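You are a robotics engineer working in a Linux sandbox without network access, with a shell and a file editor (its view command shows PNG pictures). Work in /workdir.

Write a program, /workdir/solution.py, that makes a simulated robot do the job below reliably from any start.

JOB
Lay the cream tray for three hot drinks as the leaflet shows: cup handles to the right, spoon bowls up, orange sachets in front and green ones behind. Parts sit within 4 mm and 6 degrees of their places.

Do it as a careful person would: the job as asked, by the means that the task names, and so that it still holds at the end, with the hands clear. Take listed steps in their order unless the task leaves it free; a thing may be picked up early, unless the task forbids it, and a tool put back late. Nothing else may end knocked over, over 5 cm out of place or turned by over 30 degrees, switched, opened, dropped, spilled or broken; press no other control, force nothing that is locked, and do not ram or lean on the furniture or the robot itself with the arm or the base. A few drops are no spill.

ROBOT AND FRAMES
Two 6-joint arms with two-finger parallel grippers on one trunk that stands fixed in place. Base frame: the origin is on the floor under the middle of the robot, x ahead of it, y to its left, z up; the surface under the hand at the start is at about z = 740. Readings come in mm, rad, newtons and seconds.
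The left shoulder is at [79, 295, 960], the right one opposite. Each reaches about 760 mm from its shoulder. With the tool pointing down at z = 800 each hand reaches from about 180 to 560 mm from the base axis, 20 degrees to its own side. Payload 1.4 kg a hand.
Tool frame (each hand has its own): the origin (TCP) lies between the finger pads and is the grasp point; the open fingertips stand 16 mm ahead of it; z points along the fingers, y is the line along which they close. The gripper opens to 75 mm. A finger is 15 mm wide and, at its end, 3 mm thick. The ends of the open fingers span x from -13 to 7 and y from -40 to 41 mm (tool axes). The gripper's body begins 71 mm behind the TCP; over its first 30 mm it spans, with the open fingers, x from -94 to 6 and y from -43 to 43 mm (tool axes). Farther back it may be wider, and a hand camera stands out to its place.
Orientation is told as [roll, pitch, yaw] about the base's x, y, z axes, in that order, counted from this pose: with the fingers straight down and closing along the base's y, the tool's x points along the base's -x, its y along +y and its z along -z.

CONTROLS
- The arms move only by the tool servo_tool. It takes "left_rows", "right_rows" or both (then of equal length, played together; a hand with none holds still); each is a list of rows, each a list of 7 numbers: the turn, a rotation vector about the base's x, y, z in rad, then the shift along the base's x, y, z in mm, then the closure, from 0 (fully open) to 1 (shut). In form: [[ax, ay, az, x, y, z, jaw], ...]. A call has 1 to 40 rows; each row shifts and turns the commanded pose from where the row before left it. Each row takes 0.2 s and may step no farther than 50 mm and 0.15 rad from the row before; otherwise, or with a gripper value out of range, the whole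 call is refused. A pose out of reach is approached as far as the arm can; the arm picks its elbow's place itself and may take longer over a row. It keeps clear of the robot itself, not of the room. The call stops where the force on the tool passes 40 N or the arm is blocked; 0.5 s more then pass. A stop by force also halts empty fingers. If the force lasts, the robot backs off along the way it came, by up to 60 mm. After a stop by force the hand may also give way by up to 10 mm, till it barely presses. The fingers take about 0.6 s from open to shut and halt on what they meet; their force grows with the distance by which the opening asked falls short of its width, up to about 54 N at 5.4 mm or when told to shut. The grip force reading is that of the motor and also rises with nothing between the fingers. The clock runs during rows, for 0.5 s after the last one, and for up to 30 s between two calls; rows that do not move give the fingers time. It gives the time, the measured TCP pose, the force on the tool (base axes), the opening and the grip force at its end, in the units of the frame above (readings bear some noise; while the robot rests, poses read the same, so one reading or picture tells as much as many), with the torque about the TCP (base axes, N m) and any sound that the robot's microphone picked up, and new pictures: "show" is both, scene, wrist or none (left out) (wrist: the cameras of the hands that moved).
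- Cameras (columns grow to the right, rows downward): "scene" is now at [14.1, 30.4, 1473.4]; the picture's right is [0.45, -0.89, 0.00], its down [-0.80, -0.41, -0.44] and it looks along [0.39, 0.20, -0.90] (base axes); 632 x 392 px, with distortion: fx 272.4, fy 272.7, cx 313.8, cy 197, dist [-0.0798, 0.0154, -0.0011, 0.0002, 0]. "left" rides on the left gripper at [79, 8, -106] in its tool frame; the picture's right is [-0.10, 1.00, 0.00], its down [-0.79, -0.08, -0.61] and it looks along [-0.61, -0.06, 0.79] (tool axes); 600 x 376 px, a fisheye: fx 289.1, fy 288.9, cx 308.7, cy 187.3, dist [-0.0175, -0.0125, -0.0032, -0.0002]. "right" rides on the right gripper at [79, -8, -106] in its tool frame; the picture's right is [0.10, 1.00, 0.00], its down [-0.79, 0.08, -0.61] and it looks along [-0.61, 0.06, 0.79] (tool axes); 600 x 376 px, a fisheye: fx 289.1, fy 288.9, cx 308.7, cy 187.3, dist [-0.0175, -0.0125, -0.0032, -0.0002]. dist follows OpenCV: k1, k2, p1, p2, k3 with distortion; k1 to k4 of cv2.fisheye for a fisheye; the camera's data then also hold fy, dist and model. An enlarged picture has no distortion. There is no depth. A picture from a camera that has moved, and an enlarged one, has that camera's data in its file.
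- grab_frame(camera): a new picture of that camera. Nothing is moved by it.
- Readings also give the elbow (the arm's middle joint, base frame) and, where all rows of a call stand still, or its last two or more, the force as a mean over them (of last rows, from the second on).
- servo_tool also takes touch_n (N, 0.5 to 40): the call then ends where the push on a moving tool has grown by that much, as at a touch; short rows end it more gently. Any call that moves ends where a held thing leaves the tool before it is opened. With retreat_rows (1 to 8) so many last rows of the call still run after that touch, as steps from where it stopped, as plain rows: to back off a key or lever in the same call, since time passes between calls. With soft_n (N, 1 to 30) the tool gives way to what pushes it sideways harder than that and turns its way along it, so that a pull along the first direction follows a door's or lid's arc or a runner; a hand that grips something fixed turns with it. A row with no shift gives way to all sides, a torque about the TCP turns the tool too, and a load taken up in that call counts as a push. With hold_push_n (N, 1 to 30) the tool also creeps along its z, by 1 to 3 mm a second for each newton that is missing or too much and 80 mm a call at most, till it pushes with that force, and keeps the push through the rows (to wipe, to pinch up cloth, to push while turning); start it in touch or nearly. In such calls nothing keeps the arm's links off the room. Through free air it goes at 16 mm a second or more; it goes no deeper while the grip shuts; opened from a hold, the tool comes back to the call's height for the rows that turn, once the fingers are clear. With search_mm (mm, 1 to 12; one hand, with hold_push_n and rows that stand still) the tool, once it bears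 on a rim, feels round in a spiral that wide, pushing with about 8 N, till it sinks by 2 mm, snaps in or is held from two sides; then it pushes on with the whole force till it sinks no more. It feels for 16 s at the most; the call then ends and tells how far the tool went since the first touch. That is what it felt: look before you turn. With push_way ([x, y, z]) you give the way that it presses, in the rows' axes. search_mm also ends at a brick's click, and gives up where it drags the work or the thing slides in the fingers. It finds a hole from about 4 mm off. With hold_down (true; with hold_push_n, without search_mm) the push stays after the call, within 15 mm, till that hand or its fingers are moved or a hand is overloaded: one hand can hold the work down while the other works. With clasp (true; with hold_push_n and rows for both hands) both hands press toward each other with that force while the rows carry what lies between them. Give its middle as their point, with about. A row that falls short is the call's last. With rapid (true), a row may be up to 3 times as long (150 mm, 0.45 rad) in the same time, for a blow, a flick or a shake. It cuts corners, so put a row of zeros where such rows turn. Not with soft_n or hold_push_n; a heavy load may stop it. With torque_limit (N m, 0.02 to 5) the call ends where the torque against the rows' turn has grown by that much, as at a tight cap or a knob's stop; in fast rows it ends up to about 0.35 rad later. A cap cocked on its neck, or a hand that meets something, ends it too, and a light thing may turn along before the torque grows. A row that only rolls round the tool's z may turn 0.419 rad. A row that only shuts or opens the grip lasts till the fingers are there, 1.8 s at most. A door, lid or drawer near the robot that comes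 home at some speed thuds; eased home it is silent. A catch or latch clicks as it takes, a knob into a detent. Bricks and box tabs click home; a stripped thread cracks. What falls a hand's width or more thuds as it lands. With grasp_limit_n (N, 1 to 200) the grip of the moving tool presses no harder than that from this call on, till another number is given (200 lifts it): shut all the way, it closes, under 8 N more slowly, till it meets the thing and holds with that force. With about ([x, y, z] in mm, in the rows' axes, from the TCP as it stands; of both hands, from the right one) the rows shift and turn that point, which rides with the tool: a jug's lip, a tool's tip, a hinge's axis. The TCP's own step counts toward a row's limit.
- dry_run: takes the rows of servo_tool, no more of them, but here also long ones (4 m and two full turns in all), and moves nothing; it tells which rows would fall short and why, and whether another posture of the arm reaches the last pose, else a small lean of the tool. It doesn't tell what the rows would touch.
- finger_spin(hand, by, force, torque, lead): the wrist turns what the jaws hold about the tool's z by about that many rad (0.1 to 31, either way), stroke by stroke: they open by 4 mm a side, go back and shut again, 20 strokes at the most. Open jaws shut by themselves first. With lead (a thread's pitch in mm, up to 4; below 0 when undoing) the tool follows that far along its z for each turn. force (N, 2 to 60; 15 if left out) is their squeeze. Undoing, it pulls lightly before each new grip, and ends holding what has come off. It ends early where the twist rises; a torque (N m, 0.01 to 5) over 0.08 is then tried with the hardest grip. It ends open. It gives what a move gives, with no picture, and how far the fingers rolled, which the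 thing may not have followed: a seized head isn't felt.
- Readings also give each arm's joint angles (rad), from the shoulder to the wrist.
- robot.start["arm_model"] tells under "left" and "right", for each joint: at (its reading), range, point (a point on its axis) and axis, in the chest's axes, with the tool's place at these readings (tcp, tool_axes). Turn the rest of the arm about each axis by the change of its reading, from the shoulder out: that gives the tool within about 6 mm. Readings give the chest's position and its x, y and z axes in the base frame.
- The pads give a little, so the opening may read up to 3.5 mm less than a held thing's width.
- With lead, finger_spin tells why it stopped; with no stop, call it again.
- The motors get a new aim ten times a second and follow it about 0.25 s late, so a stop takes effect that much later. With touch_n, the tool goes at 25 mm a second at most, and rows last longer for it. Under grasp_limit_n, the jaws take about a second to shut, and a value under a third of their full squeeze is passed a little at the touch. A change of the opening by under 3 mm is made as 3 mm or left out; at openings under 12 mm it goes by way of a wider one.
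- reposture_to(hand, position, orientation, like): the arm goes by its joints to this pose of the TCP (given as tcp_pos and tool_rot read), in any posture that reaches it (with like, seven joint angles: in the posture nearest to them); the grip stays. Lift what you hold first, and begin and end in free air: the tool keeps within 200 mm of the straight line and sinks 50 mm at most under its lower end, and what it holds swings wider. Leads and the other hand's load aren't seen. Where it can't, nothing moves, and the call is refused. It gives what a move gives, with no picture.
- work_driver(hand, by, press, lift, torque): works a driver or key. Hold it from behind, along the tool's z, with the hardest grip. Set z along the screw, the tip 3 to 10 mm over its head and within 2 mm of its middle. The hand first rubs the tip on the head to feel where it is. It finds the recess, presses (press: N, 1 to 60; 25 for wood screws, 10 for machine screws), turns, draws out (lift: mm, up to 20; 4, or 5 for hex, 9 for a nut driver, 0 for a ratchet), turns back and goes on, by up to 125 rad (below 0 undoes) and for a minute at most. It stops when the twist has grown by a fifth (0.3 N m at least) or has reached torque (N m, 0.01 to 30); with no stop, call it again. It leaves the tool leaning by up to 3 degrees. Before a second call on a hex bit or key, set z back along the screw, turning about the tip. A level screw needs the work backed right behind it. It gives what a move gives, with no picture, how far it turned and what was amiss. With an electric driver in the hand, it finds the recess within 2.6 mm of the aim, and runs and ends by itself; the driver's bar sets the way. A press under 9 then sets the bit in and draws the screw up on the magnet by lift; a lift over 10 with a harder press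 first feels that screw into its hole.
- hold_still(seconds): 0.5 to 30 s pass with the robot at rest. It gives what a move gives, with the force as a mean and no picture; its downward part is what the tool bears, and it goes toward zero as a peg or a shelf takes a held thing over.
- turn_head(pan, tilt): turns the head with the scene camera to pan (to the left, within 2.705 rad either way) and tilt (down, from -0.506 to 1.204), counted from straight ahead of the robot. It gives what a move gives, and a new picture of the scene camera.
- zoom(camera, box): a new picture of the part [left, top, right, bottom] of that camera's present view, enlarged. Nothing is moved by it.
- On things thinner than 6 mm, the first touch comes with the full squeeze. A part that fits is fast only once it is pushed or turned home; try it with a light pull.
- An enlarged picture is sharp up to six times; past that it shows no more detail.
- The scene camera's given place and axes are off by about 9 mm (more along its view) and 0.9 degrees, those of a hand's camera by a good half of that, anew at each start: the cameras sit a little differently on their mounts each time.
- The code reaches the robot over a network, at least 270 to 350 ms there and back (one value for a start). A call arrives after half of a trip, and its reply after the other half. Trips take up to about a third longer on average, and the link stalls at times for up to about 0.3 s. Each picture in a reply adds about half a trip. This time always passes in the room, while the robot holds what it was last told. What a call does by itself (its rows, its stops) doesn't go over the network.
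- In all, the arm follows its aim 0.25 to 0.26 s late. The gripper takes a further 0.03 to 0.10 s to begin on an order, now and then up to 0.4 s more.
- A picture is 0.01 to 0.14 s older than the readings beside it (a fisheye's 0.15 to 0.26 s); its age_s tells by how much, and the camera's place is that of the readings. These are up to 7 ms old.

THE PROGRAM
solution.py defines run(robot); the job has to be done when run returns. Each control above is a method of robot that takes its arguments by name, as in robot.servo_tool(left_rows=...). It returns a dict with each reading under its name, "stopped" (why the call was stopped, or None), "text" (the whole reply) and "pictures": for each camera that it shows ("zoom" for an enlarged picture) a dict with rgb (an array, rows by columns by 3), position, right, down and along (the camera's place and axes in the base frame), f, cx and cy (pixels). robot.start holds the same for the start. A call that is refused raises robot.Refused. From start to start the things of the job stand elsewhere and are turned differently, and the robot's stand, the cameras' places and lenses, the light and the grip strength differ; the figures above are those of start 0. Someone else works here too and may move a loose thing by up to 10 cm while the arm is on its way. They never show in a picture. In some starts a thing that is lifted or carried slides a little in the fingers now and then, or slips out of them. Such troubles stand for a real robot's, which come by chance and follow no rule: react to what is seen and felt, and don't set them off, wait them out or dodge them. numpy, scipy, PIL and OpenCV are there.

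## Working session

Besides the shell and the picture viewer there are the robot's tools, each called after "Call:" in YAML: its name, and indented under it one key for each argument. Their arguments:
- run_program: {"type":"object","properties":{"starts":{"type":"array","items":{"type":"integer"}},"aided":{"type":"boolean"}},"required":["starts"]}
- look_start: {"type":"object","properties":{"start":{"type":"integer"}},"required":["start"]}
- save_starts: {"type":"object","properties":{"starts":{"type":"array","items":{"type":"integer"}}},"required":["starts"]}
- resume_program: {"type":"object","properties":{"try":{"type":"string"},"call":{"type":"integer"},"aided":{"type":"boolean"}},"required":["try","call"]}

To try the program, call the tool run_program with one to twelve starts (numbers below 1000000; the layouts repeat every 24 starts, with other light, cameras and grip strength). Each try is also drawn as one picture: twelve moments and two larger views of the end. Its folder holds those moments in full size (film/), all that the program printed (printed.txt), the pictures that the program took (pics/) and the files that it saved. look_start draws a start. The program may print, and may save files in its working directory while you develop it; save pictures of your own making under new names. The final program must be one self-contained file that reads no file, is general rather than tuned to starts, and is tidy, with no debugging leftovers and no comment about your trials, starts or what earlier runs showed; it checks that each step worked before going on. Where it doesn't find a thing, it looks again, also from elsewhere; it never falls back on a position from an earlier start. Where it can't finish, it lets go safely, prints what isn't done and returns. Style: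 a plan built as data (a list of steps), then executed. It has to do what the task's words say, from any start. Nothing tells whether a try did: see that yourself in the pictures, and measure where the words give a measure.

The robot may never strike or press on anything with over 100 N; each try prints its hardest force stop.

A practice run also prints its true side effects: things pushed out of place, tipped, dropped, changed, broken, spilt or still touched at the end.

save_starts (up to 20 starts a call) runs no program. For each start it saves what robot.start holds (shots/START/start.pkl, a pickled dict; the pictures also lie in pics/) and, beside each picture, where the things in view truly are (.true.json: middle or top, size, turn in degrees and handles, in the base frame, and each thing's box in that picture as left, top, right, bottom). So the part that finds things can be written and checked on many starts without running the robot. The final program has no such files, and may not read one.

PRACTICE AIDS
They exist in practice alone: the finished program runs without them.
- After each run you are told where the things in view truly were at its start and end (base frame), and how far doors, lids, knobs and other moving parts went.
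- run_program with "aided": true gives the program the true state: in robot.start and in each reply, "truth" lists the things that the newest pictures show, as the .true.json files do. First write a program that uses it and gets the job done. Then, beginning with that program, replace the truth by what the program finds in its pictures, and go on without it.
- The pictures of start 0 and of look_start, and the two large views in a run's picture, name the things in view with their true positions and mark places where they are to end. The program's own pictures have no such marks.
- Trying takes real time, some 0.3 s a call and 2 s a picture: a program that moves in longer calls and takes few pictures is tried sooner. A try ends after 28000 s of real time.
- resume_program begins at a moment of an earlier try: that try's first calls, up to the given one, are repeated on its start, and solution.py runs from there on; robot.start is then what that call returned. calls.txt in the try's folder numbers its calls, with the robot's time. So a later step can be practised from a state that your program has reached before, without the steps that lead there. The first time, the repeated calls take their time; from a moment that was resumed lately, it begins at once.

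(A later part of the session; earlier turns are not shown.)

```bash
cd /workdir; ls; wc -l src/*.py dev/*.py; cat src/a_geom.py src/b_arm.py
```

```text
dev
m.png
m0.png
m1.png
m2.png
m3.png
mont.py
old
pics
runs
shots
solution.py
src
start0
summ.py
    91 src/a_geom.py
   264 src/b_arm.py
   254 src/c_view.py
   429 src/d_shapes.py
   358 src/e_world.py
   242 src/f_plan.py
    35 dev/armfit.py
    93 dev/base0.py
    25 dev/fake.py
    55 dev/fingercal.py
    29 dev/kin0.py
    20 dev/lib.py
    45 dev/shape.py
    16 dev/t.py
    22 dev/t1.py
    17 dev/t2.py
    35 dev/t3.py
    35 dev/t4.py
    74 dev/traycal.py
    83 dev/x_geo.py
    13 dev/x_sur.py
    21 dev/x_trk.py
  2256 total
from dataclasses import dataclass
from heapq import heappop, heappush
from itertools import product

import cv2
import numpy as np
from scipy.linalg import block_diag
from scipy.ndimage import maximum_filter
from scipy.spatial.distance import cdist
from scipy.spatial.transform import Rotation

# ------------------------------------------------------------------ geometry
# Poses are 4 x 4 matrices, lengths are in mm.

X, Y, Z = np.eye(3)
DEG = np.pi / 180


def unit(v):
    v = np.asarray(v, float)
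    return v / np.maximum(np.linalg.norm(v, axis=-1, keepdims=True), 1e-9)


def pose(position=(0, 0, 0), rotation=None):
    T = np.zeros(np.shape(position)[:-1] + (4, 4)) + np.eye(4)
    T[..., :3, 3] = position
    if rotation is not None:
        T[..., :3, :3] = rotation
    return T


def rotvec_matrix(v):
    return cv2.Rodrigues(np.asarray(v, float))[0]


def rotvec(R):
    return Rotation.from_matrix(R[:3, :3]).as_rotvec()


def shift(x=0.0, y=0.0, z=0.0):
    return pose((x, y, z))


def turn(axis, degrees):
    return pose(rotation=rotvec_matrix(axis * degrees * DEG))


def inverse(T):
    return pose(-T[:3, :3].T @ T[:3, 3], T[:3, :3].T)


def apply(T, points):
    points = np.asarray(points, float)
    return points @ np.swapaxes(T[..., :3, :3], -1, -2) + (T[..., None, :3, 3] if points.ndim > 1 else T[..., :3, 3])


def nudged(T, delta):
    """T shifted by delta[:3] (mm) and turned about its own origin by delta[3:] (degrees), in outer axes."""
    return pose(T[:3, 3] + delta[:3], rotvec_matrix(np.asarray(delta[3:]) * DEG) @ T[:3, :3])


def difference(A, B):
    """The delta for which nudged(B, delta) is A."""
    return np.r_[A[:3, 3] - B[:3, 3], rotvec(A[:3, :3] @ B[:3, :3].T) / DEG]


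def yaw_of(T):
    return np.arctan2(T[1, 0] - T[0, 1], T[0, 0] + T[1, 1]) / DEG


def tilt_of(T):
    return np.arccos(np.clip(T[2, 2], -1, 1)) / DEG


def wrap(degrees, period=360.0):
    return (degrees + period / 2) % period - period / 2


def upright(x, y, z, yaw=0.0):
    return shift(x, y, z) @ turn(Z, yaw)


def norm(v):
    return float(np.linalg.norm(v))

def note(*words):
    pass

def record(*things):
    pass


# ------------------------------------------------------------------ arm kinematics

DOWN = pose(rotation=np.diag([-1.0, 1.0, -1.0]))
LIMITS = np.array([[-2.3, 2.3], [-1.45, 1.97], [0.5, 2.95], [-1.46, 1.46], [0.3, 2.84], [-1.98, 1.98]])
UPPER_ARM, FOREARM, FOREARM_BEND, WRIST_LINK = 264.0, np.hypot(60, 245), np.arctan2(60, 245), 74.0
WRIST_IN_TOOL = np.array([-44.0, 0.0, -166.3])

LINK_MASSES = ((1, (80, 0, 1090), 1.2), (2, (50, 0, 1350), 1.0), (3, (0, 0, 1520), 0.45), (4, (20, -10, 1543), 0.4),
               (5, (25, -80, 1543), 0.7))
ARM_SPHERES = {0: [(70, 0, 930, 55)],
               1: [(80, 0, z, 48) for z in range(970, 1230, 42)],
               2: [(70, 0, 1240, 52), (25, 0, 1280, 45)] + [(20, 0, z, 40) for z in range(1315, 1480, 38)],
               3: [(-5, 0, 1505, 36), (-35, 0, 1543, 38)],
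               4: [(20, 0, 1543, 38)]}


def hand_spheres(width, side):
    """Spheres (x, y, z, radius) that fill the gripper and its camera, in the tool frame."""
    balls = []
    for z, back, thickness in ((14, -6, 3), (9, -10, 4), (3, -15, 5.2), (-4, -21, 6.2), (-12, -29, 7.6), (-21, -37, 11),
                               (-31, -46, 15), (-42, -62, 20), (-56, -92, 23.5)):
        r = thickness / 2
        for x in np.linspace(back + r, 6.3 - r, int(np.ceil((6.3 - back) / max(5, thickness))) + (z < -25)):
            balls += [(x, s * (width / 2 + r), z, r) for s in (1, -1)]
    balls += [(x, y, -76, 15) for x in np.linspace(-82, -7, 5) for y in np.linspace(-29, 29, 4)]
    balls += [(-44, 0, z, 31) for z in (-103, -130)] + [(-82, 0, -98, 16)]
    balls += [(x, 0, -119, 11) for x in range(-5, 70, 16)] + [(83, 8 * side, -119, 24)]
    return np.array(balls, float)


def moved_spheres(T, spheres):
    centres = apply(T, spheres[:, :3])
    return np.concatenate([centres, np.broadcast_to(spheres[:, 3:], centres[..., :1].shape)], -1)


class Chain:
    """Forward and closed-form inverse kinematics of one arm; side is 1 for the left one, -1 for the right."""

    def __init__(self, side):
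        self.side = side
        self.points = np.array([[60, 0, 919], [80, 0, 960], [80, 0, 1224], [20, 0, 1469], [20, 0, 1543],
                                [20, 0, 1543]]) + 300.0 * side * Y
        self.axes = np.array([-side * Z, Y, Y, Y, -side * X, Y])
        self.generators = [np.cross(np.eye(3), axis) for axis in self.axes]
        self.rest = pose((64, 133.7 * side, 1543), np.array([X, -side * Z, side * Y]))

    def links(self, q):
        """The motion of each link from its place at zero angles, for angles (..., 6)."""
        T, moves = np.eye(4), []
        for i, (point, K) in enumerate(zip(self.points, self.generators)):
            angle = np.asarray(q)[..., i, None, None]
            R = np.eye(3) + np.sin(angle) * K + (1 - np.cos(angle)) * (K @ K)
            T = T @ pose(point - R @ point, R)
            moves.append(T)
        return moves

    def tool(self, q):
        return self.links(q)[-1] @ self.rest

    def spheres(self, q):
        """Spheres (x, y, z, radius) that fill the arm up to the wrist."""
        moves = self.links(q)
        return np.concatenate([moved_spheres(moves[link], np.array(balls, float) + [0, 300 * self.side, 0, 0])
                               for link, balls in ARM_SPHERES.items()], -2)

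    def weight_torques(self, q):
        moves, torques = self.links(q), np.zeros(np.shape(q))
        for link, centre, mass in LINK_MASSES:
            at = apply(moves[link], np.multiply(centre, [1, self.side, 1]) + 300 * self.side * Y)
            for j in range(1, link + 1):
                lever, axis = (at - apply(moves[j], self.points[j])) / 1000, moves[j][..., :3, :3] @ self.axes[j]
                torques[..., j] += 9.81 * mass * (axis[..., 1] * lever[..., 0] - axis[..., 0] * lever[..., 1])
        return torques

    def joints(self, T):
        """Joint angles for tool poses (..., 4, 4); for one out of reach the elbow is straight."""
        R, s = T[..., :3, :3], self.side
        wrist = T[..., :3, 3] + R @ WRIST_IN_TOOL - [60, 300 * s, 960]
        heading = np.arctan2(wrist[..., 1], wrist[..., 0])
        out = np.stack([np.cos(heading), np.sin(heading), 0 * heading], -1)
        across = np.cross(Z, out)
        z = R[..., 2]
        z_out = (z * out).sum(-1)
        pitch = np.arctan2(z_out, z[..., 2]) % (2 * np.pi)
        yaw = np.arctan2(np.hypot(z_out, z[..., 2]), -s * (z * across).sum(-1))
        r = (wrist * out).sum(-1) - 20 - WRIST_LINK * np.sin(pitch)
        h = wrist[..., 2] - WRIST_LINK * np.cos(pitch)
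        span = np.hypot(r, h)
        bend = np.arccos(np.clip((span ** 2 - UPPER_ARM ** 2 - FOREARM ** 2) / (2 * UPPER_ARM * FOREARM), -1, 1))
        shoulder = np.arctan2(r, h) - np.arctan2(FOREARM * np.sin(bend), UPPER_ARM + FOREARM * np.cos(bend))
        elbow = bend + FOREARM_BEND
        x0 = np.cos(pitch)[..., None] * out - np.sin(pitch)[..., None] * Z
        roll = -s * np.arctan2((R[..., 0] * np.cross(z, x0)).sum(-1), (R[..., 0] * x0).sum(-1))
        return np.stack([-s * heading, shoulder, elbow, pitch - shoulder - elbow, yaw, roll], -1)


# The readings come from the motors. What lies between them and the true hand is estimated from the hand camera:
# joint offsets, place of the arm's base, camera mount, sag under weight, backlash, and a rest that fades with motion.
OFFSET, BASE, MOUNT, SAG, BACKLASH, REST = (slice(6 * i, 6 * i + 6) for i in range(6))
ERROR_MEAN = np.r_[np.zeros(18), 0, 0.02, 0.09, 0.35, 0.3, 0, -.09, -.05, 0, -.05, -.11, -.12, np.zeros(6)]
REST_SPREAD = np.array([0.7, 0.7, 0.6, 0.12, 0.12, 0.14])
ERROR_SPREAD = np.r_[1.0, 1.2, 1.2, 2.5, 2.0, 2.5, 12, 12, 5, 0.6, 0.7, 0.8, 5, 5, 5, 0.2, 0.15, 0.2,
                     1e-3, 0.05, 0.08, 0.25, 0.4, 0.1, np.full(6, 0.04), REST_SPREAD]
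FULL_OPENING = 75.0


class Trouble(Exception):
    """Something did not go as planned."""


class Arm:
    """One arm: its readings, the estimate of where its hand truly is, and its motions."""

    def __init__(self, robot, name):
        self.robot, self.name = robot, name
        self.side = 1 if name == "left" else -1
        self.chain = Chain(self.side)
        s = self.side
        self.drawn_mount = pose((79.5, 8 * s, -106), Rotation.from_matrix(
            np.array([[-.098 * s, .995, 0], [-.788, -.078 * s, -.611], [-.608, -.06 * s, .792]]).T).as_matrix())
        self.errors, self.covariance = ERROR_MEAN.copy(), np.diag(ERROR_SPREAD ** 2)
        self.q, self.play = None, np.zeros(6)
        self.held, self.grip = None, None
        self.read(robot.start)
        self.command = self.reading.copy()
        self.closure = float(np.clip(1 - self.width / FULL_OPENING, 0, 1))

    def read(self, reply):
        name = self.name
        rotation = Rotation.from_euler("xyz", reply[name + "_tool_rot"]).as_matrix()
        self.reading = pose(reply[name + "_tcp_pos"], rotation) @ DOWN
        self.width = float(reply[name + "_grip_width"])
        self.force = np.array(reply[name + "_wrist_force"], float)
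        q = np.delete(np.array(reply[name + "_joint angles"], float), 2)
        if self.q is not None:
            self.play = np.clip(self.play + (q - self.q) / 0.004, -1, 1)
            keep = np.ones(len(self.errors))
            keep[REST] = np.exp(-norm(q - self.q) / 0.6)
            self.errors *= keep
            self.covariance *= np.outer(keep, keep)
            self.covariance[REST, REST] += np.diag((1 - keep[REST] ** 2) * REST_SPREAD ** 2)
        self.q = q
        self.update()

    def update(self):
        self.tool = self.true_pose(self.errors, self.chain.weight_torques(self.q))
        if self.held:
            self.held.pose = self.tool @ self.grip

    def base(self, errors):
        foot = shift(60, 300 * self.side, 960)
        return nudged(foot, errors[BASE]) @ inverse(foot)

    def bending(self, errors, torques):
        return DEG * (errors[OFFSET] + errors[SAG] * torques + errors[BACKLASH] * self.play)

    def true_pose(self, errors, torques):
        T = self.base(errors) @ self.chain.tool(self.q + self.bending(errors, torques))
        return nudged(T @ inverse(self.chain.tool(self.q)) @ self.reading, errors[REST])

    def angles(self, T):
        """The angles that the motors read when the tool truly is at these poses."""
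        q = self.chain.joints(inverse(self.base(self.errors)) @ T)
        return q - self.bending(self.errors, self.chain.weight_torques(q))

    def tool_at(self, q):
        return self.base(self.errors) @ self.chain.tool(q + self.bending(self.errors, self.chain.weight_torques(q)))

    @property
    def mount(self):
        return nudged(self.drawn_mount, self.errors[MOUNT])

    def spheres(self, tool=None):
        """Spheres that fill the arm and the hand as they stand."""
        tool = self.tool if tool is None else tool
        return np.vstack([self.chain.spheres(self.chain.joints(tool)),
                          moved_spheres(tool, hand_spheres(self.width, self.side))])

    def as_read(self, target):
        """The pose that the motors read when the tool truly is at the target."""
        return self.chain.tool(self.angles(nudged(target, -self.errors[REST])))

    def camera_belief(self):
        """The camera's estimated pose, and how it depends on the error parameters."""
        torques = self.chain.weight_torques(self.q)

        def camera(e):
            return self.true_pose(e, torques) @ nudged(self.drawn_mount, e[MOUNT])
        C = camera(self.errors)
        steps = 0.01 * np.eye(len(self.errors))
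        return C, np.array([difference(camera(self.errors + d), C) / 0.01 for d in steps]).T

    def learn(self, jacobian, mean, covariance):
        """Take in what a fit found about a quantity that depends on the error parameters as the jacobian tells."""
        before = jacobian @ self.covariance @ jacobian.T
        gain = self.covariance @ jacobian.T @ np.linalg.inv(before)
        self.errors = self.errors + gain @ mean
        self.covariance = self.covariance - gain @ (before - covariance) @ gain.T
        self.update()

    def play_rows(self, commands, rest=1, **options):
        """Lead the commanded pose through these poses, one row each."""
        commands = list(commands)
        commands += [commands[-1] if commands else self.command] * rest
        for first in range(0, len(commands), 40):
            rows = []
            for T in commands[first:first + 40]:
                d = difference(T, self.command)
                rows.append([float(v) for v in (*d[3:] * DEG, *d[:3], self.closure)])
                self.command = T
            reply = self.robot.servo_tool(**{self.name + "_rows": rows}, **options)
            self.read(reply)
            short = [v for k, v in reply.items() if k.startswith(self.name + " hand") and isinstance(v, str)]
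            if reply["stopped"] or short:
                self.command = self.reading.copy()
                raise Trouble(f"the {self.name} arm stopped: {reply['stopped'] or short[0]}")

    def follow(self, poses, pace, rest=1, **options):
        """Lead the commanded pose along these poses at up to pace mm a row, easing in and out."""
        poses = [self.command, *poses]
        gaps = [difference(b, a) for a, b in zip(poses, poses[1:])]
        turns = np.abs(np.diff(self.chain.joints(np.array(poses)), axis=0)).max(1)
        lengths = [max(norm(d[:3]), 6 * norm(d[3:]), 200 * a, 1e-6) for d, a in zip(gaps, turns)]
        marks, speeds = np.r_[0, np.cumsum(lengths)], np.zeros(0)
        while speeds.sum() * pace < marks[-1]:
            rising = np.arange(len(speeds) + 1) + 1
            speeds = np.minimum(1, np.minimum(rising, rising[::-1]) / 3)
        commands = []
        for s in np.cumsum(speeds) / speeds.sum() * marks[-1]:
            i = min(np.searchsorted(marks, s) - 1, len(gaps) - 1)
            commands.append(nudged(poses[i], gaps[i] * (s - marks[i]) / lengths[i]))
        self.play_rows(commands, rest, **options)

    def swing(self, q, pace=36.0):
        """Go to these angles of the motors, all joints together."""
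        start = self.chain.joints(self.command)
        self.follow(self.chain.tool(start + np.linspace(0, 1, 13)[1:, None] * (q - start)), pace)

    def miss(self, target, point=(0, 0, 0)):
        """What this point of the tool still lacks of its place when the tool is at the target."""
        return difference(target @ shift(*point), self.tool @ shift(*point))

    def step(self, target, pace=8.0, gain=1.0, **options):
        """The soft joints trail their command: move it on by what the tool still lacks of the target."""
        lack = difference(self.as_read(target), self.as_read(self.tool))
        self.follow([nudged(self.command, gain * lack)], pace, **options)

    def settle(self, target, point=(0, 0, 0), within=0.7, tries=4):
        for _ in range(tries):
            miss = self.miss(target, point)
            if norm(miss[:2]) < within and abs(miss[2]) < 2 * within and norm(miss[3:]) < 1.5 * within:
                break
            self.step(target, gain=0.8)

    def open_to(self, width):
        self.closure = float(np.clip(1 - width / FULL_OPENING, 0, 1))
        if abs(self.width - width) > 2:
            self.play_rows([], 3)

    def squeeze(self, newtons):
        self.closure = 1.0
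        self.play_rows([], 5, grasp_limit_n=newtons)
```

```bash
cd /workdir; cat src/d_shapes.py
```

```text
# ------------------------------------------------------------------ shapes
# Each shape has its origin under the middle of its foot, with z up.

TABLE, MAT = 740.0, 749.0
FINGERTIP = 15.5


@dataclass(eq=False)
class Solid:
    """A box, or a cylinder about its z axis."""
    frame: np.ndarray
    half: np.ndarray
    round: bool = False

    def moved(self, T):
        return Solid(T @ self.frame, self.half, self.round)

    def distance(self, points):
        p = np.abs(apply(inverse(self.frame), points))
        d = p - self.half
        if self.round:
            d = np.stack([np.hypot(p[..., 0], p[..., 1]) - self.half[0], d[..., 2]], -1)
        return np.linalg.norm(np.maximum(d, 0), axis=-1) + np.minimum(d.max(-1), 0)

    def hides(self, points, eye, margin=0.0):
        local, half = inverse(self.frame), self.half + margin
        p = apply(local, points)
        d = apply(local, eye) - p + 1e-7
        near, far = np.sort([(-half - p) / d, (half - p) / d], axis=0)
        near, far = near.max(-1), far.min(-1)
        if self.round:
            length = (d[:, :2] ** 2).sum(1)
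            middle = -(p * d)[:, :2].sum(1) / length
            chord = np.sqrt(np.maximum(middle ** 2 - ((p[:, :2] ** 2).sum(1) - half[0] ** 2) / length, 0))
            near, far = np.maximum(near, middle - chord), np.minimum(far, middle + chord)
        return (far > near) & (far > 0) & (near < 1)

    def skin(self):
        """Points all over the surface."""
        axes = [np.linspace(-h, h, int(h / 7) + 2) for h in self.half]
        if self.round:
            points = np.vstack([circle(self.half[0], z, int(self.half[0] / 2) + 6)[0] for z in axes[2]])
        else:
            points = np.array(list(product(*axes)))
        return apply(self.frame, points)


def block(x, y, half_x, half_y, bottom, top):
    return Solid(shift(x, y, (bottom + top) / 2), np.array([half_x, half_y, (top - bottom) / 2]))


def drum(radius, bottom, top, x=0.0, y=0.0):
    return Solid(shift(x, y, (bottom + top) / 2), np.array([radius, radius, (top - bottom) / 2]), True)


def facing(eye, at, normal):
    """Cosine between a surface's normal and the way to the eye."""
    return (unit(eye - at) * normal).sum(-1)


def circle(radius, z, count):
    """Points, tangents and radial directions of a level circle."""
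    a = np.linspace(0, 2 * np.pi, count, endpoint=False)
    radial = np.c_[np.cos(a), np.sin(a), np.zeros(count)]
    return radius * radial + z * Z, radial[:, [1, 0, 2]] * [-1, 1, 0], radial


def ring(radius, z, way, kind, weight=1.0, count=40):
    at, along, radial = circle(radius, z, count)
    return Edges.of(at, along, way * radial, kind, weight)


def segment(a, b, out, kind, weight=1.0, count=8):
    a, b = np.asarray(a, float), np.asarray(b, float)
    return Edges.of(a + ((np.arange(count) + 0.5) / count)[:, None] * (b - a), unit(b - a), out, kind, weight)


def rectangle(centre, half, z):
    """The four sides of a level rectangle: both ends, the outward direction and the half length."""
    for out, along, a, b in ((X, Y, *half), (-X, Y, *half), (Y, X, *half[::-1]), (-Y, X, *half[::-1])):
        middle = np.array([*centre, z]) + out * a
        yield middle - along * b, middle + along * b, out, b


def turned_outline(profile, eye, kind, count=48):
    """The silhouette of a convex turned body, whose profile (radius, z) runs from bottom to top."""
    profile = np.array(profile, float)
    slopes = [(0, -1)] + [unit([dz, -dr]) for dr, dz in np.diff(profile, axis=0)] + [(0, 1)]
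    parts = []
    for (radius, z), below, above in zip(profile, slopes, slopes[1:]):
        at, along, radial = circle(radius, z, count)
        first, second = (n[0] * radial + n[1] * Z for n in (below, above))
        parts.append(Edges.of(at, along, unit(first + second), kind)[facing(eye, at, first) * facing(eye, at, second) < 0])
    for (r0, z0), (r1, z1) in zip(profile, profile[1:]):
        cosine = (r0 + (r1 - r0) / (z1 - z0) * (eye[2] - z0)) / max(norm(eye[:2]), 1e-6)
        for way in (1, -1) if abs(cosine) < 1 else ():
            angle = np.arctan2(eye[1], eye[0]) + way * np.arccos(cosine)
            out = np.array([np.cos(angle), np.sin(angle), 0])
            steps = int((z1 - z0) / 5 * np.sqrt(1 - unit(eye - z0 * Z)[2] ** 2)) + 1
            parts.append(segment(r0 * out + z0 * Z, r1 * out + z1 * Z, out, kind, 1, steps))
    return Edges.join(parts)


def near_side(edges, eye):
    return edges[facing(eye, edges.at, unit(edges.at * [1, 1, 0])) > 0.1]


def band_outline(inner, outer, bottom, top, eye, kind, count=32):
    """The outer and inner silhouettes of a low ring."""
    parts = []
    for radius, way in ((outer, 1), (inner, -1)):
        at, along, radial = circle(radius, bottom, count)
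        away = facing(eye, at, way * radial) < 0
        parts.append(Edges.of(at + np.outer(away, Z) * (top - bottom), along, way * radial, kind, np.where(away, 1, .5)))
    return Edges.join(parts)


def block_outline(half, bottom, top, eye, kind):
    """The top edges of a block, and the lower and upright ones of its silhouette."""
    parts = []
    for a, b, out, length in rectangle((0, 0), half, top):
        parts.append(segment(a, b, out, kind, 1, int(length / 5)))
        if facing(eye, a, out) > 0.1:
            parts.append(segment(a + (bottom - top) * Z, b + (bottom - top) * Z, out, kind, 0.3, int(length / 10)))
    for sx, sy in product((1, -1), repeat=2):
        corner = np.array([sx * half[0], sy * half[1], 0])
        if facing(eye, corner, sx * X) * facing(eye, corner, sy * Y) < 0:
            parts.append(segment(corner, corner + top * Z, unit([sx, sy, 0]), kind, 1, 5))
    return Edges.join(parts)


def slot_places(x, y):
    """The six slots of a sachet rack, from the front to the back, left before right."""
    return [(x + 27.0 * row, y + 35.0 * column) for row in (-1, 0, 1) for column in (1, -1)]


def slot_edges(x, y, half, z, kind):
    return Edges.join([segment(a, b, -out, kind, 1, 7 if length > 20 else 2) for centre in slot_places(x, y)
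                       for a, b, out, length in rectangle(centre, half, z)])


def pinch(azimuth, lean):
    """A tool that closes level. Its camera looks toward the azimuth, and its fingers lean that way."""
    return turn(Z, azimuth) @ turn(Y, -lean) @ DOWN


def tip_at(point, tool):
    """The tool, so turned, with the middle between its fingertips at the point."""
    return pose(point) @ tool @ shift(z=-FINGERTIP)


def rim_grasps(radius, height, depth, flare):
    """Grasps with one finger on each side of a round wall, which flares outward by so many degrees."""
    grasps = []
    for way, lean in product((90, -90), range(-30, 51, 10)):
        along = 0.6 * depth * np.tan(lean * DEG) + 3.0 + 0.07 * abs(lean) * (lean < 0)
        wall = shift(radius, 0, height) @ turn(Y, flare) @ turn(Z, way)
        grasps.append(wall @ tip_at((along - 6.0, 0, -depth), pinch(0, lean)))
    return grasps


def all_round(grasps):
    return [turn(Z, azimuth) @ grasp for grasp in grasps for azimuth in range(0, 360, 15)]


class Shape:
    solids = []
    grasps = []             # tool poses in its frame
    width, gap, squeeze = 0.0, 0.0, 0.0         # where it is gripped; how far the fingers open; newtons
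    depth = 0.0             # how far the fingers go along it
    awkwardness = 0.0       # the cost of each grasp as such
    full = False            # whether it would spill
    play = (2.0, 0.8, 2.0, 2.0, 4.0, 3.0)       # how far it may shift and turn in the fingers, in tool axes
    period = 0.0            # the turn after which it looks the same again; 0 if it is round
    rests = [[shift(z=-3)], [shift(z=-5) @ turn(axis, 15) for axis in (X, -X, Y, -Y)]]    # looked for in these, in turn
    samples = 50            # how many edge points that takes
    tips = True             # whether it is small enough to stand tilted on the mat's edge
    drift = (0.8, 0.8, 0.6, 0.6, 0.6, 1.5)      # how far a fitted pose is still doubted at the next look

    def __init__(self):
        self.skin = np.vstack([solid.skin() for solid in self.solids])
        self.middle = (self.skin.min(0) + self.skin.max(0)) / 2 * Z
        self.grasps = np.array(self.grasps)
        self.radius = np.linalg.norm(self.skin - self.middle, axis=1).max()

    def body(self, eye, colour):
        raise NotImplementedError

    def marks(self, eye, colour):
        """The edges that tell the turn of a round body."""
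        return None

    def edges(self, eye, colour):
        return Edges.join([part for part in (self.body(eye, colour), self.marks(eye, colour)) if part is not None])


class Furniture(Shape):
    """The large things that stand level and are not carried."""
    rests = [[turn(Z, yaw) for yaw in yaws] for yaws in ((-5, 0, 5), (-20, -15, -10, 10, 15, 20))]
    period, tips, drift = 180.0, False, (0.5, 0.5, 0.2, 0.05, 0.05, 0.3)


class Tray(Furniture):
    FLOOR = 4.6
    SAUCER_RINGS = {"red": (-61.7, 128.0), "green": (-61.7, 0.0), "blue": (-61.7, -128.0)}
    HOLDER_RING = (72.3, 148.7)
    JAR_RINGS = {"white": (75.3, -92.15), "yellow": (75.3, -158.15)}
    RINGS = ([(*at, 32.5, 35.5, 2.1) for at in SAUCER_RINGS.values()] + [(*HOLDER_RING, 37.6, 40.2, 6.2)]
             + [(*at, 28.6, 31.4, 6.1) for at in JAR_RINGS.values()])
    RACK, RACK_HALF, RACK_TOP = (72.3, 21.0), (43.8, 71.9), 38.0
    rests, samples = [[turn(Z, yaw) for yaw in yaws] for yaws in ((-3, 0, 3), (-12, -9, -6, 6, 9, 12))], 90

    def __init__(self):
        self.rack = block(*self.RACK, *self.RACK_HALF, 0, self.RACK_TOP)
        self.solids = ([self.rack, block(0, 0, 129.6, 199.8, -5, self.FLOOR - 1)]
                       + [block(127.1 * s, 0, 2.5, 199.8, 0, 19.7) for s in (1, -1)]
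                       + [block(0, 197.3 * s, 129.6, 2.5, 0, 19.7) for s in (1, -1)]
                       + [drum(outer, 0, self.FLOOR + height, x, y) for x, y, _, outer, height in self.RINGS])
        super().__init__()

    def body(self, eye, colour):
        parts = [slot_edges(*self.RACK, (7.55, 32.5), self.RACK_TOP, BRIGHT)]
        for x, y, inner, outer, height in self.RINGS:
            parts.append(band_outline(inner, outer, self.FLOOR, self.FLOOR + height, eye - [x, y, 0], DARK).moved(shift(x, y)))
        for a, b, out, _ in rectangle(self.RACK, self.RACK_HALF, self.RACK_TOP):
            front = facing(eye, a, out) > 0
            drop = (self.FLOOR - self.RACK_TOP) * Z * front
            parts.append(segment(a + drop, b + drop, out, DARK, .5 if front else 1, 16))
        for a, b, out, _ in rectangle((0, 0), (127.6, 197.8), 17.7):
            rim = segment(0.93 * a + 0.07 * b, 0.07 * a + 0.93 * b, out, BRIGHT, 0.7, 30)
            bulge = unit(np.cross(rim.along, eye - rim.at))
            rim.at = rim.at + 2.0 * bulge * np.sign(bulge @ out)[:, None]
            parts.append(rim[facing(eye, rim.at, out) < 0.05])
        edges = Edges.join(parts)
        return edges[~self.rack.hides(edges.at, eye, -0.5)]


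class SachetBox(Furniture):
    FLOOR, TOP = 4.0, 37.8
    solids = [block(0, 0, 44.1, 71.8, 0, TOP)]

    def body(self, eye, colour):
        return Edges.join([block_outline((44.1, 71.8), 1.8, self.TOP, eye, colour),
                           slot_edges(0, 0, (7.94, 32.65), self.TOP, ANY)])


class FullSachetBox(SachetBox):
    """The box as it looks with all six sachets in it."""
    samples = 90

    def body(self, eye, colour):
        places = [shift(x, y, self.FLOOR) for x, y in slot_places(0, 0)]
        edges = Edges.join([super().body(eye, colour)]
                           + [SACHET.body(apply(inverse(T), eye), ANY).moved(T) for T in places])
        blocks = self.solids + [SACHET.solids[0].moved(T) for T in places]
        return edges[~np.any([solid.hides(edges.at + 6 * unit(eye - edges.at), eye) for solid in blocks], axis=0)]


class SpoonStand(Furniture):
    FLOOR, TOP, HOLES = 4.0, 45.5, (-42.0, 0.0, 42.0)
    solids = [block(0, 0, 60.2, 16.9, 0, TOP)]

    def body(self, eye, colour):
        return Edges.join([block_outline((60.2, 16.9), 0.5, self.TOP, eye, ANY)]
                          + [ring(5.55, self.TOP, 1, DARK, 1, 10).moved(shift(x)) for x in self.HOLES])


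class Leaflet(Furniture):
    SHEET = turn(Y, 28)
    solids = [block(12, 0, 16, 213, 0, 300).moved(SHEET), block(85, 0, 70, 213, 0, 100)]
    rests = [[upright(0, 0, TABLE - MAT, yaw) for yaw in range(-21, 22, 3)]]

    def body(self, eye, colour):
        sides = [segment(a, b, out, BRIGHT if out[0] else ANY, 1, 20)
                 for a, b, out, _ in rectangle((148.5, 0), (148.5, 210), 0)]
        return Edges.join(sides).moved(self.SHEET @ turn(Y, -90))


class Sachet(Shape):
    HEIGHT = 82.0
    solids = [block(0, 0, 3.5, 30, 0, HEIGHT)]
    grasps = [turn(Z, way) @ shift(offset, 0, height) @ pinch(0, lean) for way in (90, -90)
              for lean in range(-60, 71, 10) for offset, height in ((0, 69), (-11, 70), (11, 70), (-18, 72))]
    width, gap, squeeze, depth = 7.0, 17.0, 10.0, 30.0
    awkwardness = np.array([(grasp[1, 3] / 14) ** 2 for grasp in grasps])
    play = (2.0, 0.4, 2.0, 0.7, 3.0, 1.0)
    period = 180.0

    def body(self, eye, colour):
        face = np.sign(eye[0]) * 3.0
        parts = [segment((0, -28, 82.5), (0, 28, 82.5), Z, colour, 1, 14), segment((0, -28, 0), (0, 28, 0), -Z, ANY, 0.5, 10)]
        z = np.arange(2.0, 82.0, 4.0)
        for s in (1, -1):
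            at = np.c_[0 * z, s * (27.8 + 2.2 * (z / 41 - 1) ** 2), z]
            parts.append(Edges.of(at, Z, s * Y, np.where(z > 49, colour, ANY), np.where(z > 49, 1, 0.5)))
        if abs(unit(eye - 49 * Z)[0]) > 0.3:
            parts += [segment((face, -16, 49.3), (face, 16, 49.3), -Z, colour, 0.5, 8),
                      ring(9.5, 0, 1, colour, 0.5, 12).moved(shift(face, 0, 36.3) @ turn(Y, 90))]
        return Edges.join(parts)


SIDEWAYS = (-90, -80, -70, -60, 60, 70, 80, 90)


class Spoon(Shape):
    HEIGHT = 122.0
    solids = [block(0, 0, 2, 5, 0, 88), block(0, 0, 3, 11.5, 88, HEIGHT)]
    grasps = [turn(Z, way) @ tip_at((9 * np.sin(lean * DEG), 0, height - 9 * np.cos(lean * DEG)), pinch(0, lean))
              for way in (90, -90) for height, leans in ((105, range(-90, 91, 10)), (60, SIDEWAYS), (68, SIDEWAYS), (76, SIDEWAYS))
              for lean in leans]
    width, gap, squeeze, depth = 4.0, 20.0, 15.0, 26.0
    play = (1.5, 0.5, 1.5, 1.0, 3.0, 2.0)
    period = 180.0

    def body(self, eye, colour):
        z = np.arange(3.0, 87.0, 4.0)
        parts = [ring(1.0, 0, 1, ANY, 1, 24)]
        bowl = parts[0]
        bowl.at, bowl.along, bowl.out = (v[:, [2, 0, 1]] * scale for v, scale in
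                                         ((bowl.at, [0, 11.5, 17]), (bowl.along, [0, 11.5, 17]), (bowl.out, [0, 17, 11.5])))
        bowl.at, bowl.along, bowl.out = bowl.at + 105 * Z, unit(bowl.along), unit(bowl.out)
        parts[0] = bowl[(bowl.at[:, 2] > 89) & (abs(unit(eye - 105 * Z)[0]) > 0.25)]
        halves = np.c_[np.full(len(z), 1.6), np.interp(z, (0, 8, 45, 80), (4.0, 4.8, 3.9, 2.8)), 0 * z]
        for way in (1, -1):
            out = way * unit(np.cross(Z, eye))
            parts.append(Edges.of(np.outer(z, Z) + halves * unit(halves * out), Z, out, ANY))
        return Edges.join(parts)


class Holder(Shape):
    FLOOR, HEIGHT, TUBE_TOP = 3.0, 72.0, 57.0
    TUBES = [turn(Z, azimuth) @ shift(18.0) for azimuth in (0, 120, -120)]
    solids = [drum(36, 0, HEIGHT)]
    grasps = all_round(rim_grasps(34.4, HEIGHT, 11, 0))
    width, gap, squeeze, depth = 3.2, 20.0, 25.0, 13.0
    period = 120.0

    def body(self, eye, colour):
        rim = band_outline(32.8, 36, 68, 72, eye, DARK, 48)
        return Edges.join([near_side(ring(35.2, 1, 1, colour), eye), turned_outline([(35.3, 1), (35.3, 10)], eye, colour, 0),
                           turned_outline([(35.0, 10), (35.0, 66)], eye, colour, 0),
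                           rim[(rim.weight == 1) | (facing(eye, rim.at, unit(rim.at * [1, 1, 0])) < 0.2)]])

    def marks(self, eye, colour):
        edges = Edges.join([ring(9.5, self.TUBE_TOP, 1, ANY, 1, 20).moved(tube) for tube in self.TUBES])
        through_mouth = edges.at + (eye - edges.at) * (self.HEIGHT - self.TUBE_TOP) / (eye[2] - self.TUBE_TOP)
        return edges[np.hypot(through_mouth[:, 0], through_mouth[:, 1]) < 32]


class Jar(Shape):
    HEIGHT = 50.5
    solids = [drum(27.15, 0, HEIGHT)]
    grasps = all_round([shift(z=37) @ pinch(0, lean) @ shift(z=-3) for lean in range(-20, 51, 10)])
    width, gap, squeeze, depth = 54.2, 67.0, 20.0, 28.0
    full = True

    def body(self, eye, colour):
        return Edges.join([turned_outline([(26.8, 1), (27.0, self.HEIGHT)], eye, colour),
                           near_side(ring(27.0, self.HEIGHT, 1, BRIGHT), eye), ring(23.4, self.HEIGHT, -1, BRIGHT)])


class Lid(Shape):
    SEAT, HEIGHT = 6.7, 31.0
    solids = [drum(27.2, 0, 14), drum(8, 14, HEIGHT)]
    grasps = all_round([tip_at((5 * np.sin(lean * DEG), 0, 17 + 5 * abs(np.sin(lean * DEG))), pinch(0, lean))
                        for lean in range(-20, 41, 10)])
    width, gap, squeeze, depth = 16.0, 32.0, 15.0, 15.0

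    def body(self, eye, colour):
        disc = ring(27.2, 9.8, 1, colour, 1, 48)
        disc.kind = np.where(facing(eye, disc.at, disc.out) > 0.3, BRIGHT, colour)
        return Edges.join([disc[~self.solids[1].hides(disc.at, eye, 1)], ring(6, 31, 1, ANY, 0.3, 12),
                           turned_outline([(8, 17), (8, 28)], eye, ANY, 0)])


class Saucer(Shape):
    WELL, HEIGHT = 4.7, 20.4
    solids = [drum(54.6, 12, HEIGHT), drum(45, 0, 12)]
    grasps = all_round([shift(54.6, 0, 19.4) @ turn(Y, 55) @ tip_at((0, 0, -14), pinch(way, 0) @ shift(2.5)) for way in (90, -90)])
    width, gap, squeeze, depth = 2.5, 13.0, 30.0, 14.0

    def body(self, eye, colour):
        return turned_outline([(30, 1), (54.6, 18.9), (54.6, self.HEIGHT)], eye, colour, 72)


class Cup(Shape):
    HEIGHT = 52.7
    PROFILE = [(19.5, 0), (25, 8), (29.6, 15), (32.5, 25), (34.6, 38), (36.08, HEIGHT)]
    HANDLE = np.array([(36, 0, 44), (42, 0, 45.2), (48, 0, 45), (52.5, 0, 42.7), (55, 0, 39), (55.3, 0, 34.5), (54, 0, 30),
                       (47, 0, 25.5), (40, 0, 22.3), (34, 0, 19.8)], float)
    solids = [drum(36.1, 20, HEIGHT), drum(32, 0, 20), block(46, 0, 13, 3.5, 18, 49)]
    grasps = [grasp for grasp in all_round(rim_grasps(34.3, HEIGHT, 17, 5)) if grasp[0, 3] < 18]
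    width, gap, squeeze, depth = 3.5, 20.0, 30.0, 19.0
    period = 360.0

    def body(self, eye, colour):
        return Edges.join([turned_outline(self.PROFILE, eye, colour), ring(32.56, self.HEIGHT, -1, colour, 1, 48)])

    def marks(self, eye, colour):
        at = np.vstack([self.HANDLE[:-1] + share * np.diff(self.HANDLE, axis=0) for share in (0.25, 0.75)])
        along = unit(np.vstack([np.diff(self.HANDLE, axis=0)] * 2))
        out = unit(np.cross(along, eye - at))
        edges = Edges.join([Edges.of(at + 3.5 * way * out, along, way * out, colour) for way in (1, -1)])
        return edges[~drum(36.5, 15, self.HEIGHT).hides(edges.at, eye)]


class Fingers(Shape):
    """The outline of both fingers as the hand's camera sees it, in the tool frame."""

    def __init__(self, width):
        self.width = width

    def body(self, eye, colour):
        parts = []
        for s in (1, -1):
            def edge(a, b, out, count):
                return segment(*([x, s * (self.width / 2 + y), z] for x, y, z in (a, b)), out, DARK, 1, count)
            parts += [edge((6, 2.96, 13), (6, 7.5, -12.4), s * Y, 14), edge((6, 7.5, -12.4), (6, 23.4, -50.6), s * Y, 20),
                      edge((6, 23.4, -53), (6, 23.4, -63), s * Y, 5), edge((6, .8, 14.3), (6, 2, 14.3), Z, 3)]
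            if self.width > 35:
                parts += [edge((5, .23, 15), (-5, .23, 15), -s * Y, 5), edge((-6, .23, 14), (-15, -.1, 3), -s * Y, 6),
                          edge((-15, -.1, 3), (-46, 2, -31), -s * Y, 14)]
        return Edges.join(parts)


TRAY, BOX, FULL_BOX, STAND, LEAFLET = Tray(), SachetBox(), FullSachetBox(), SpoonStand(), Leaflet()
SACHET, SPOON, HOLDER, JAR, LID, SAUCER, CUP = Sachet(), Spoon(), Holder(), Jar(), Lid(), Saucer(), Cup()
```

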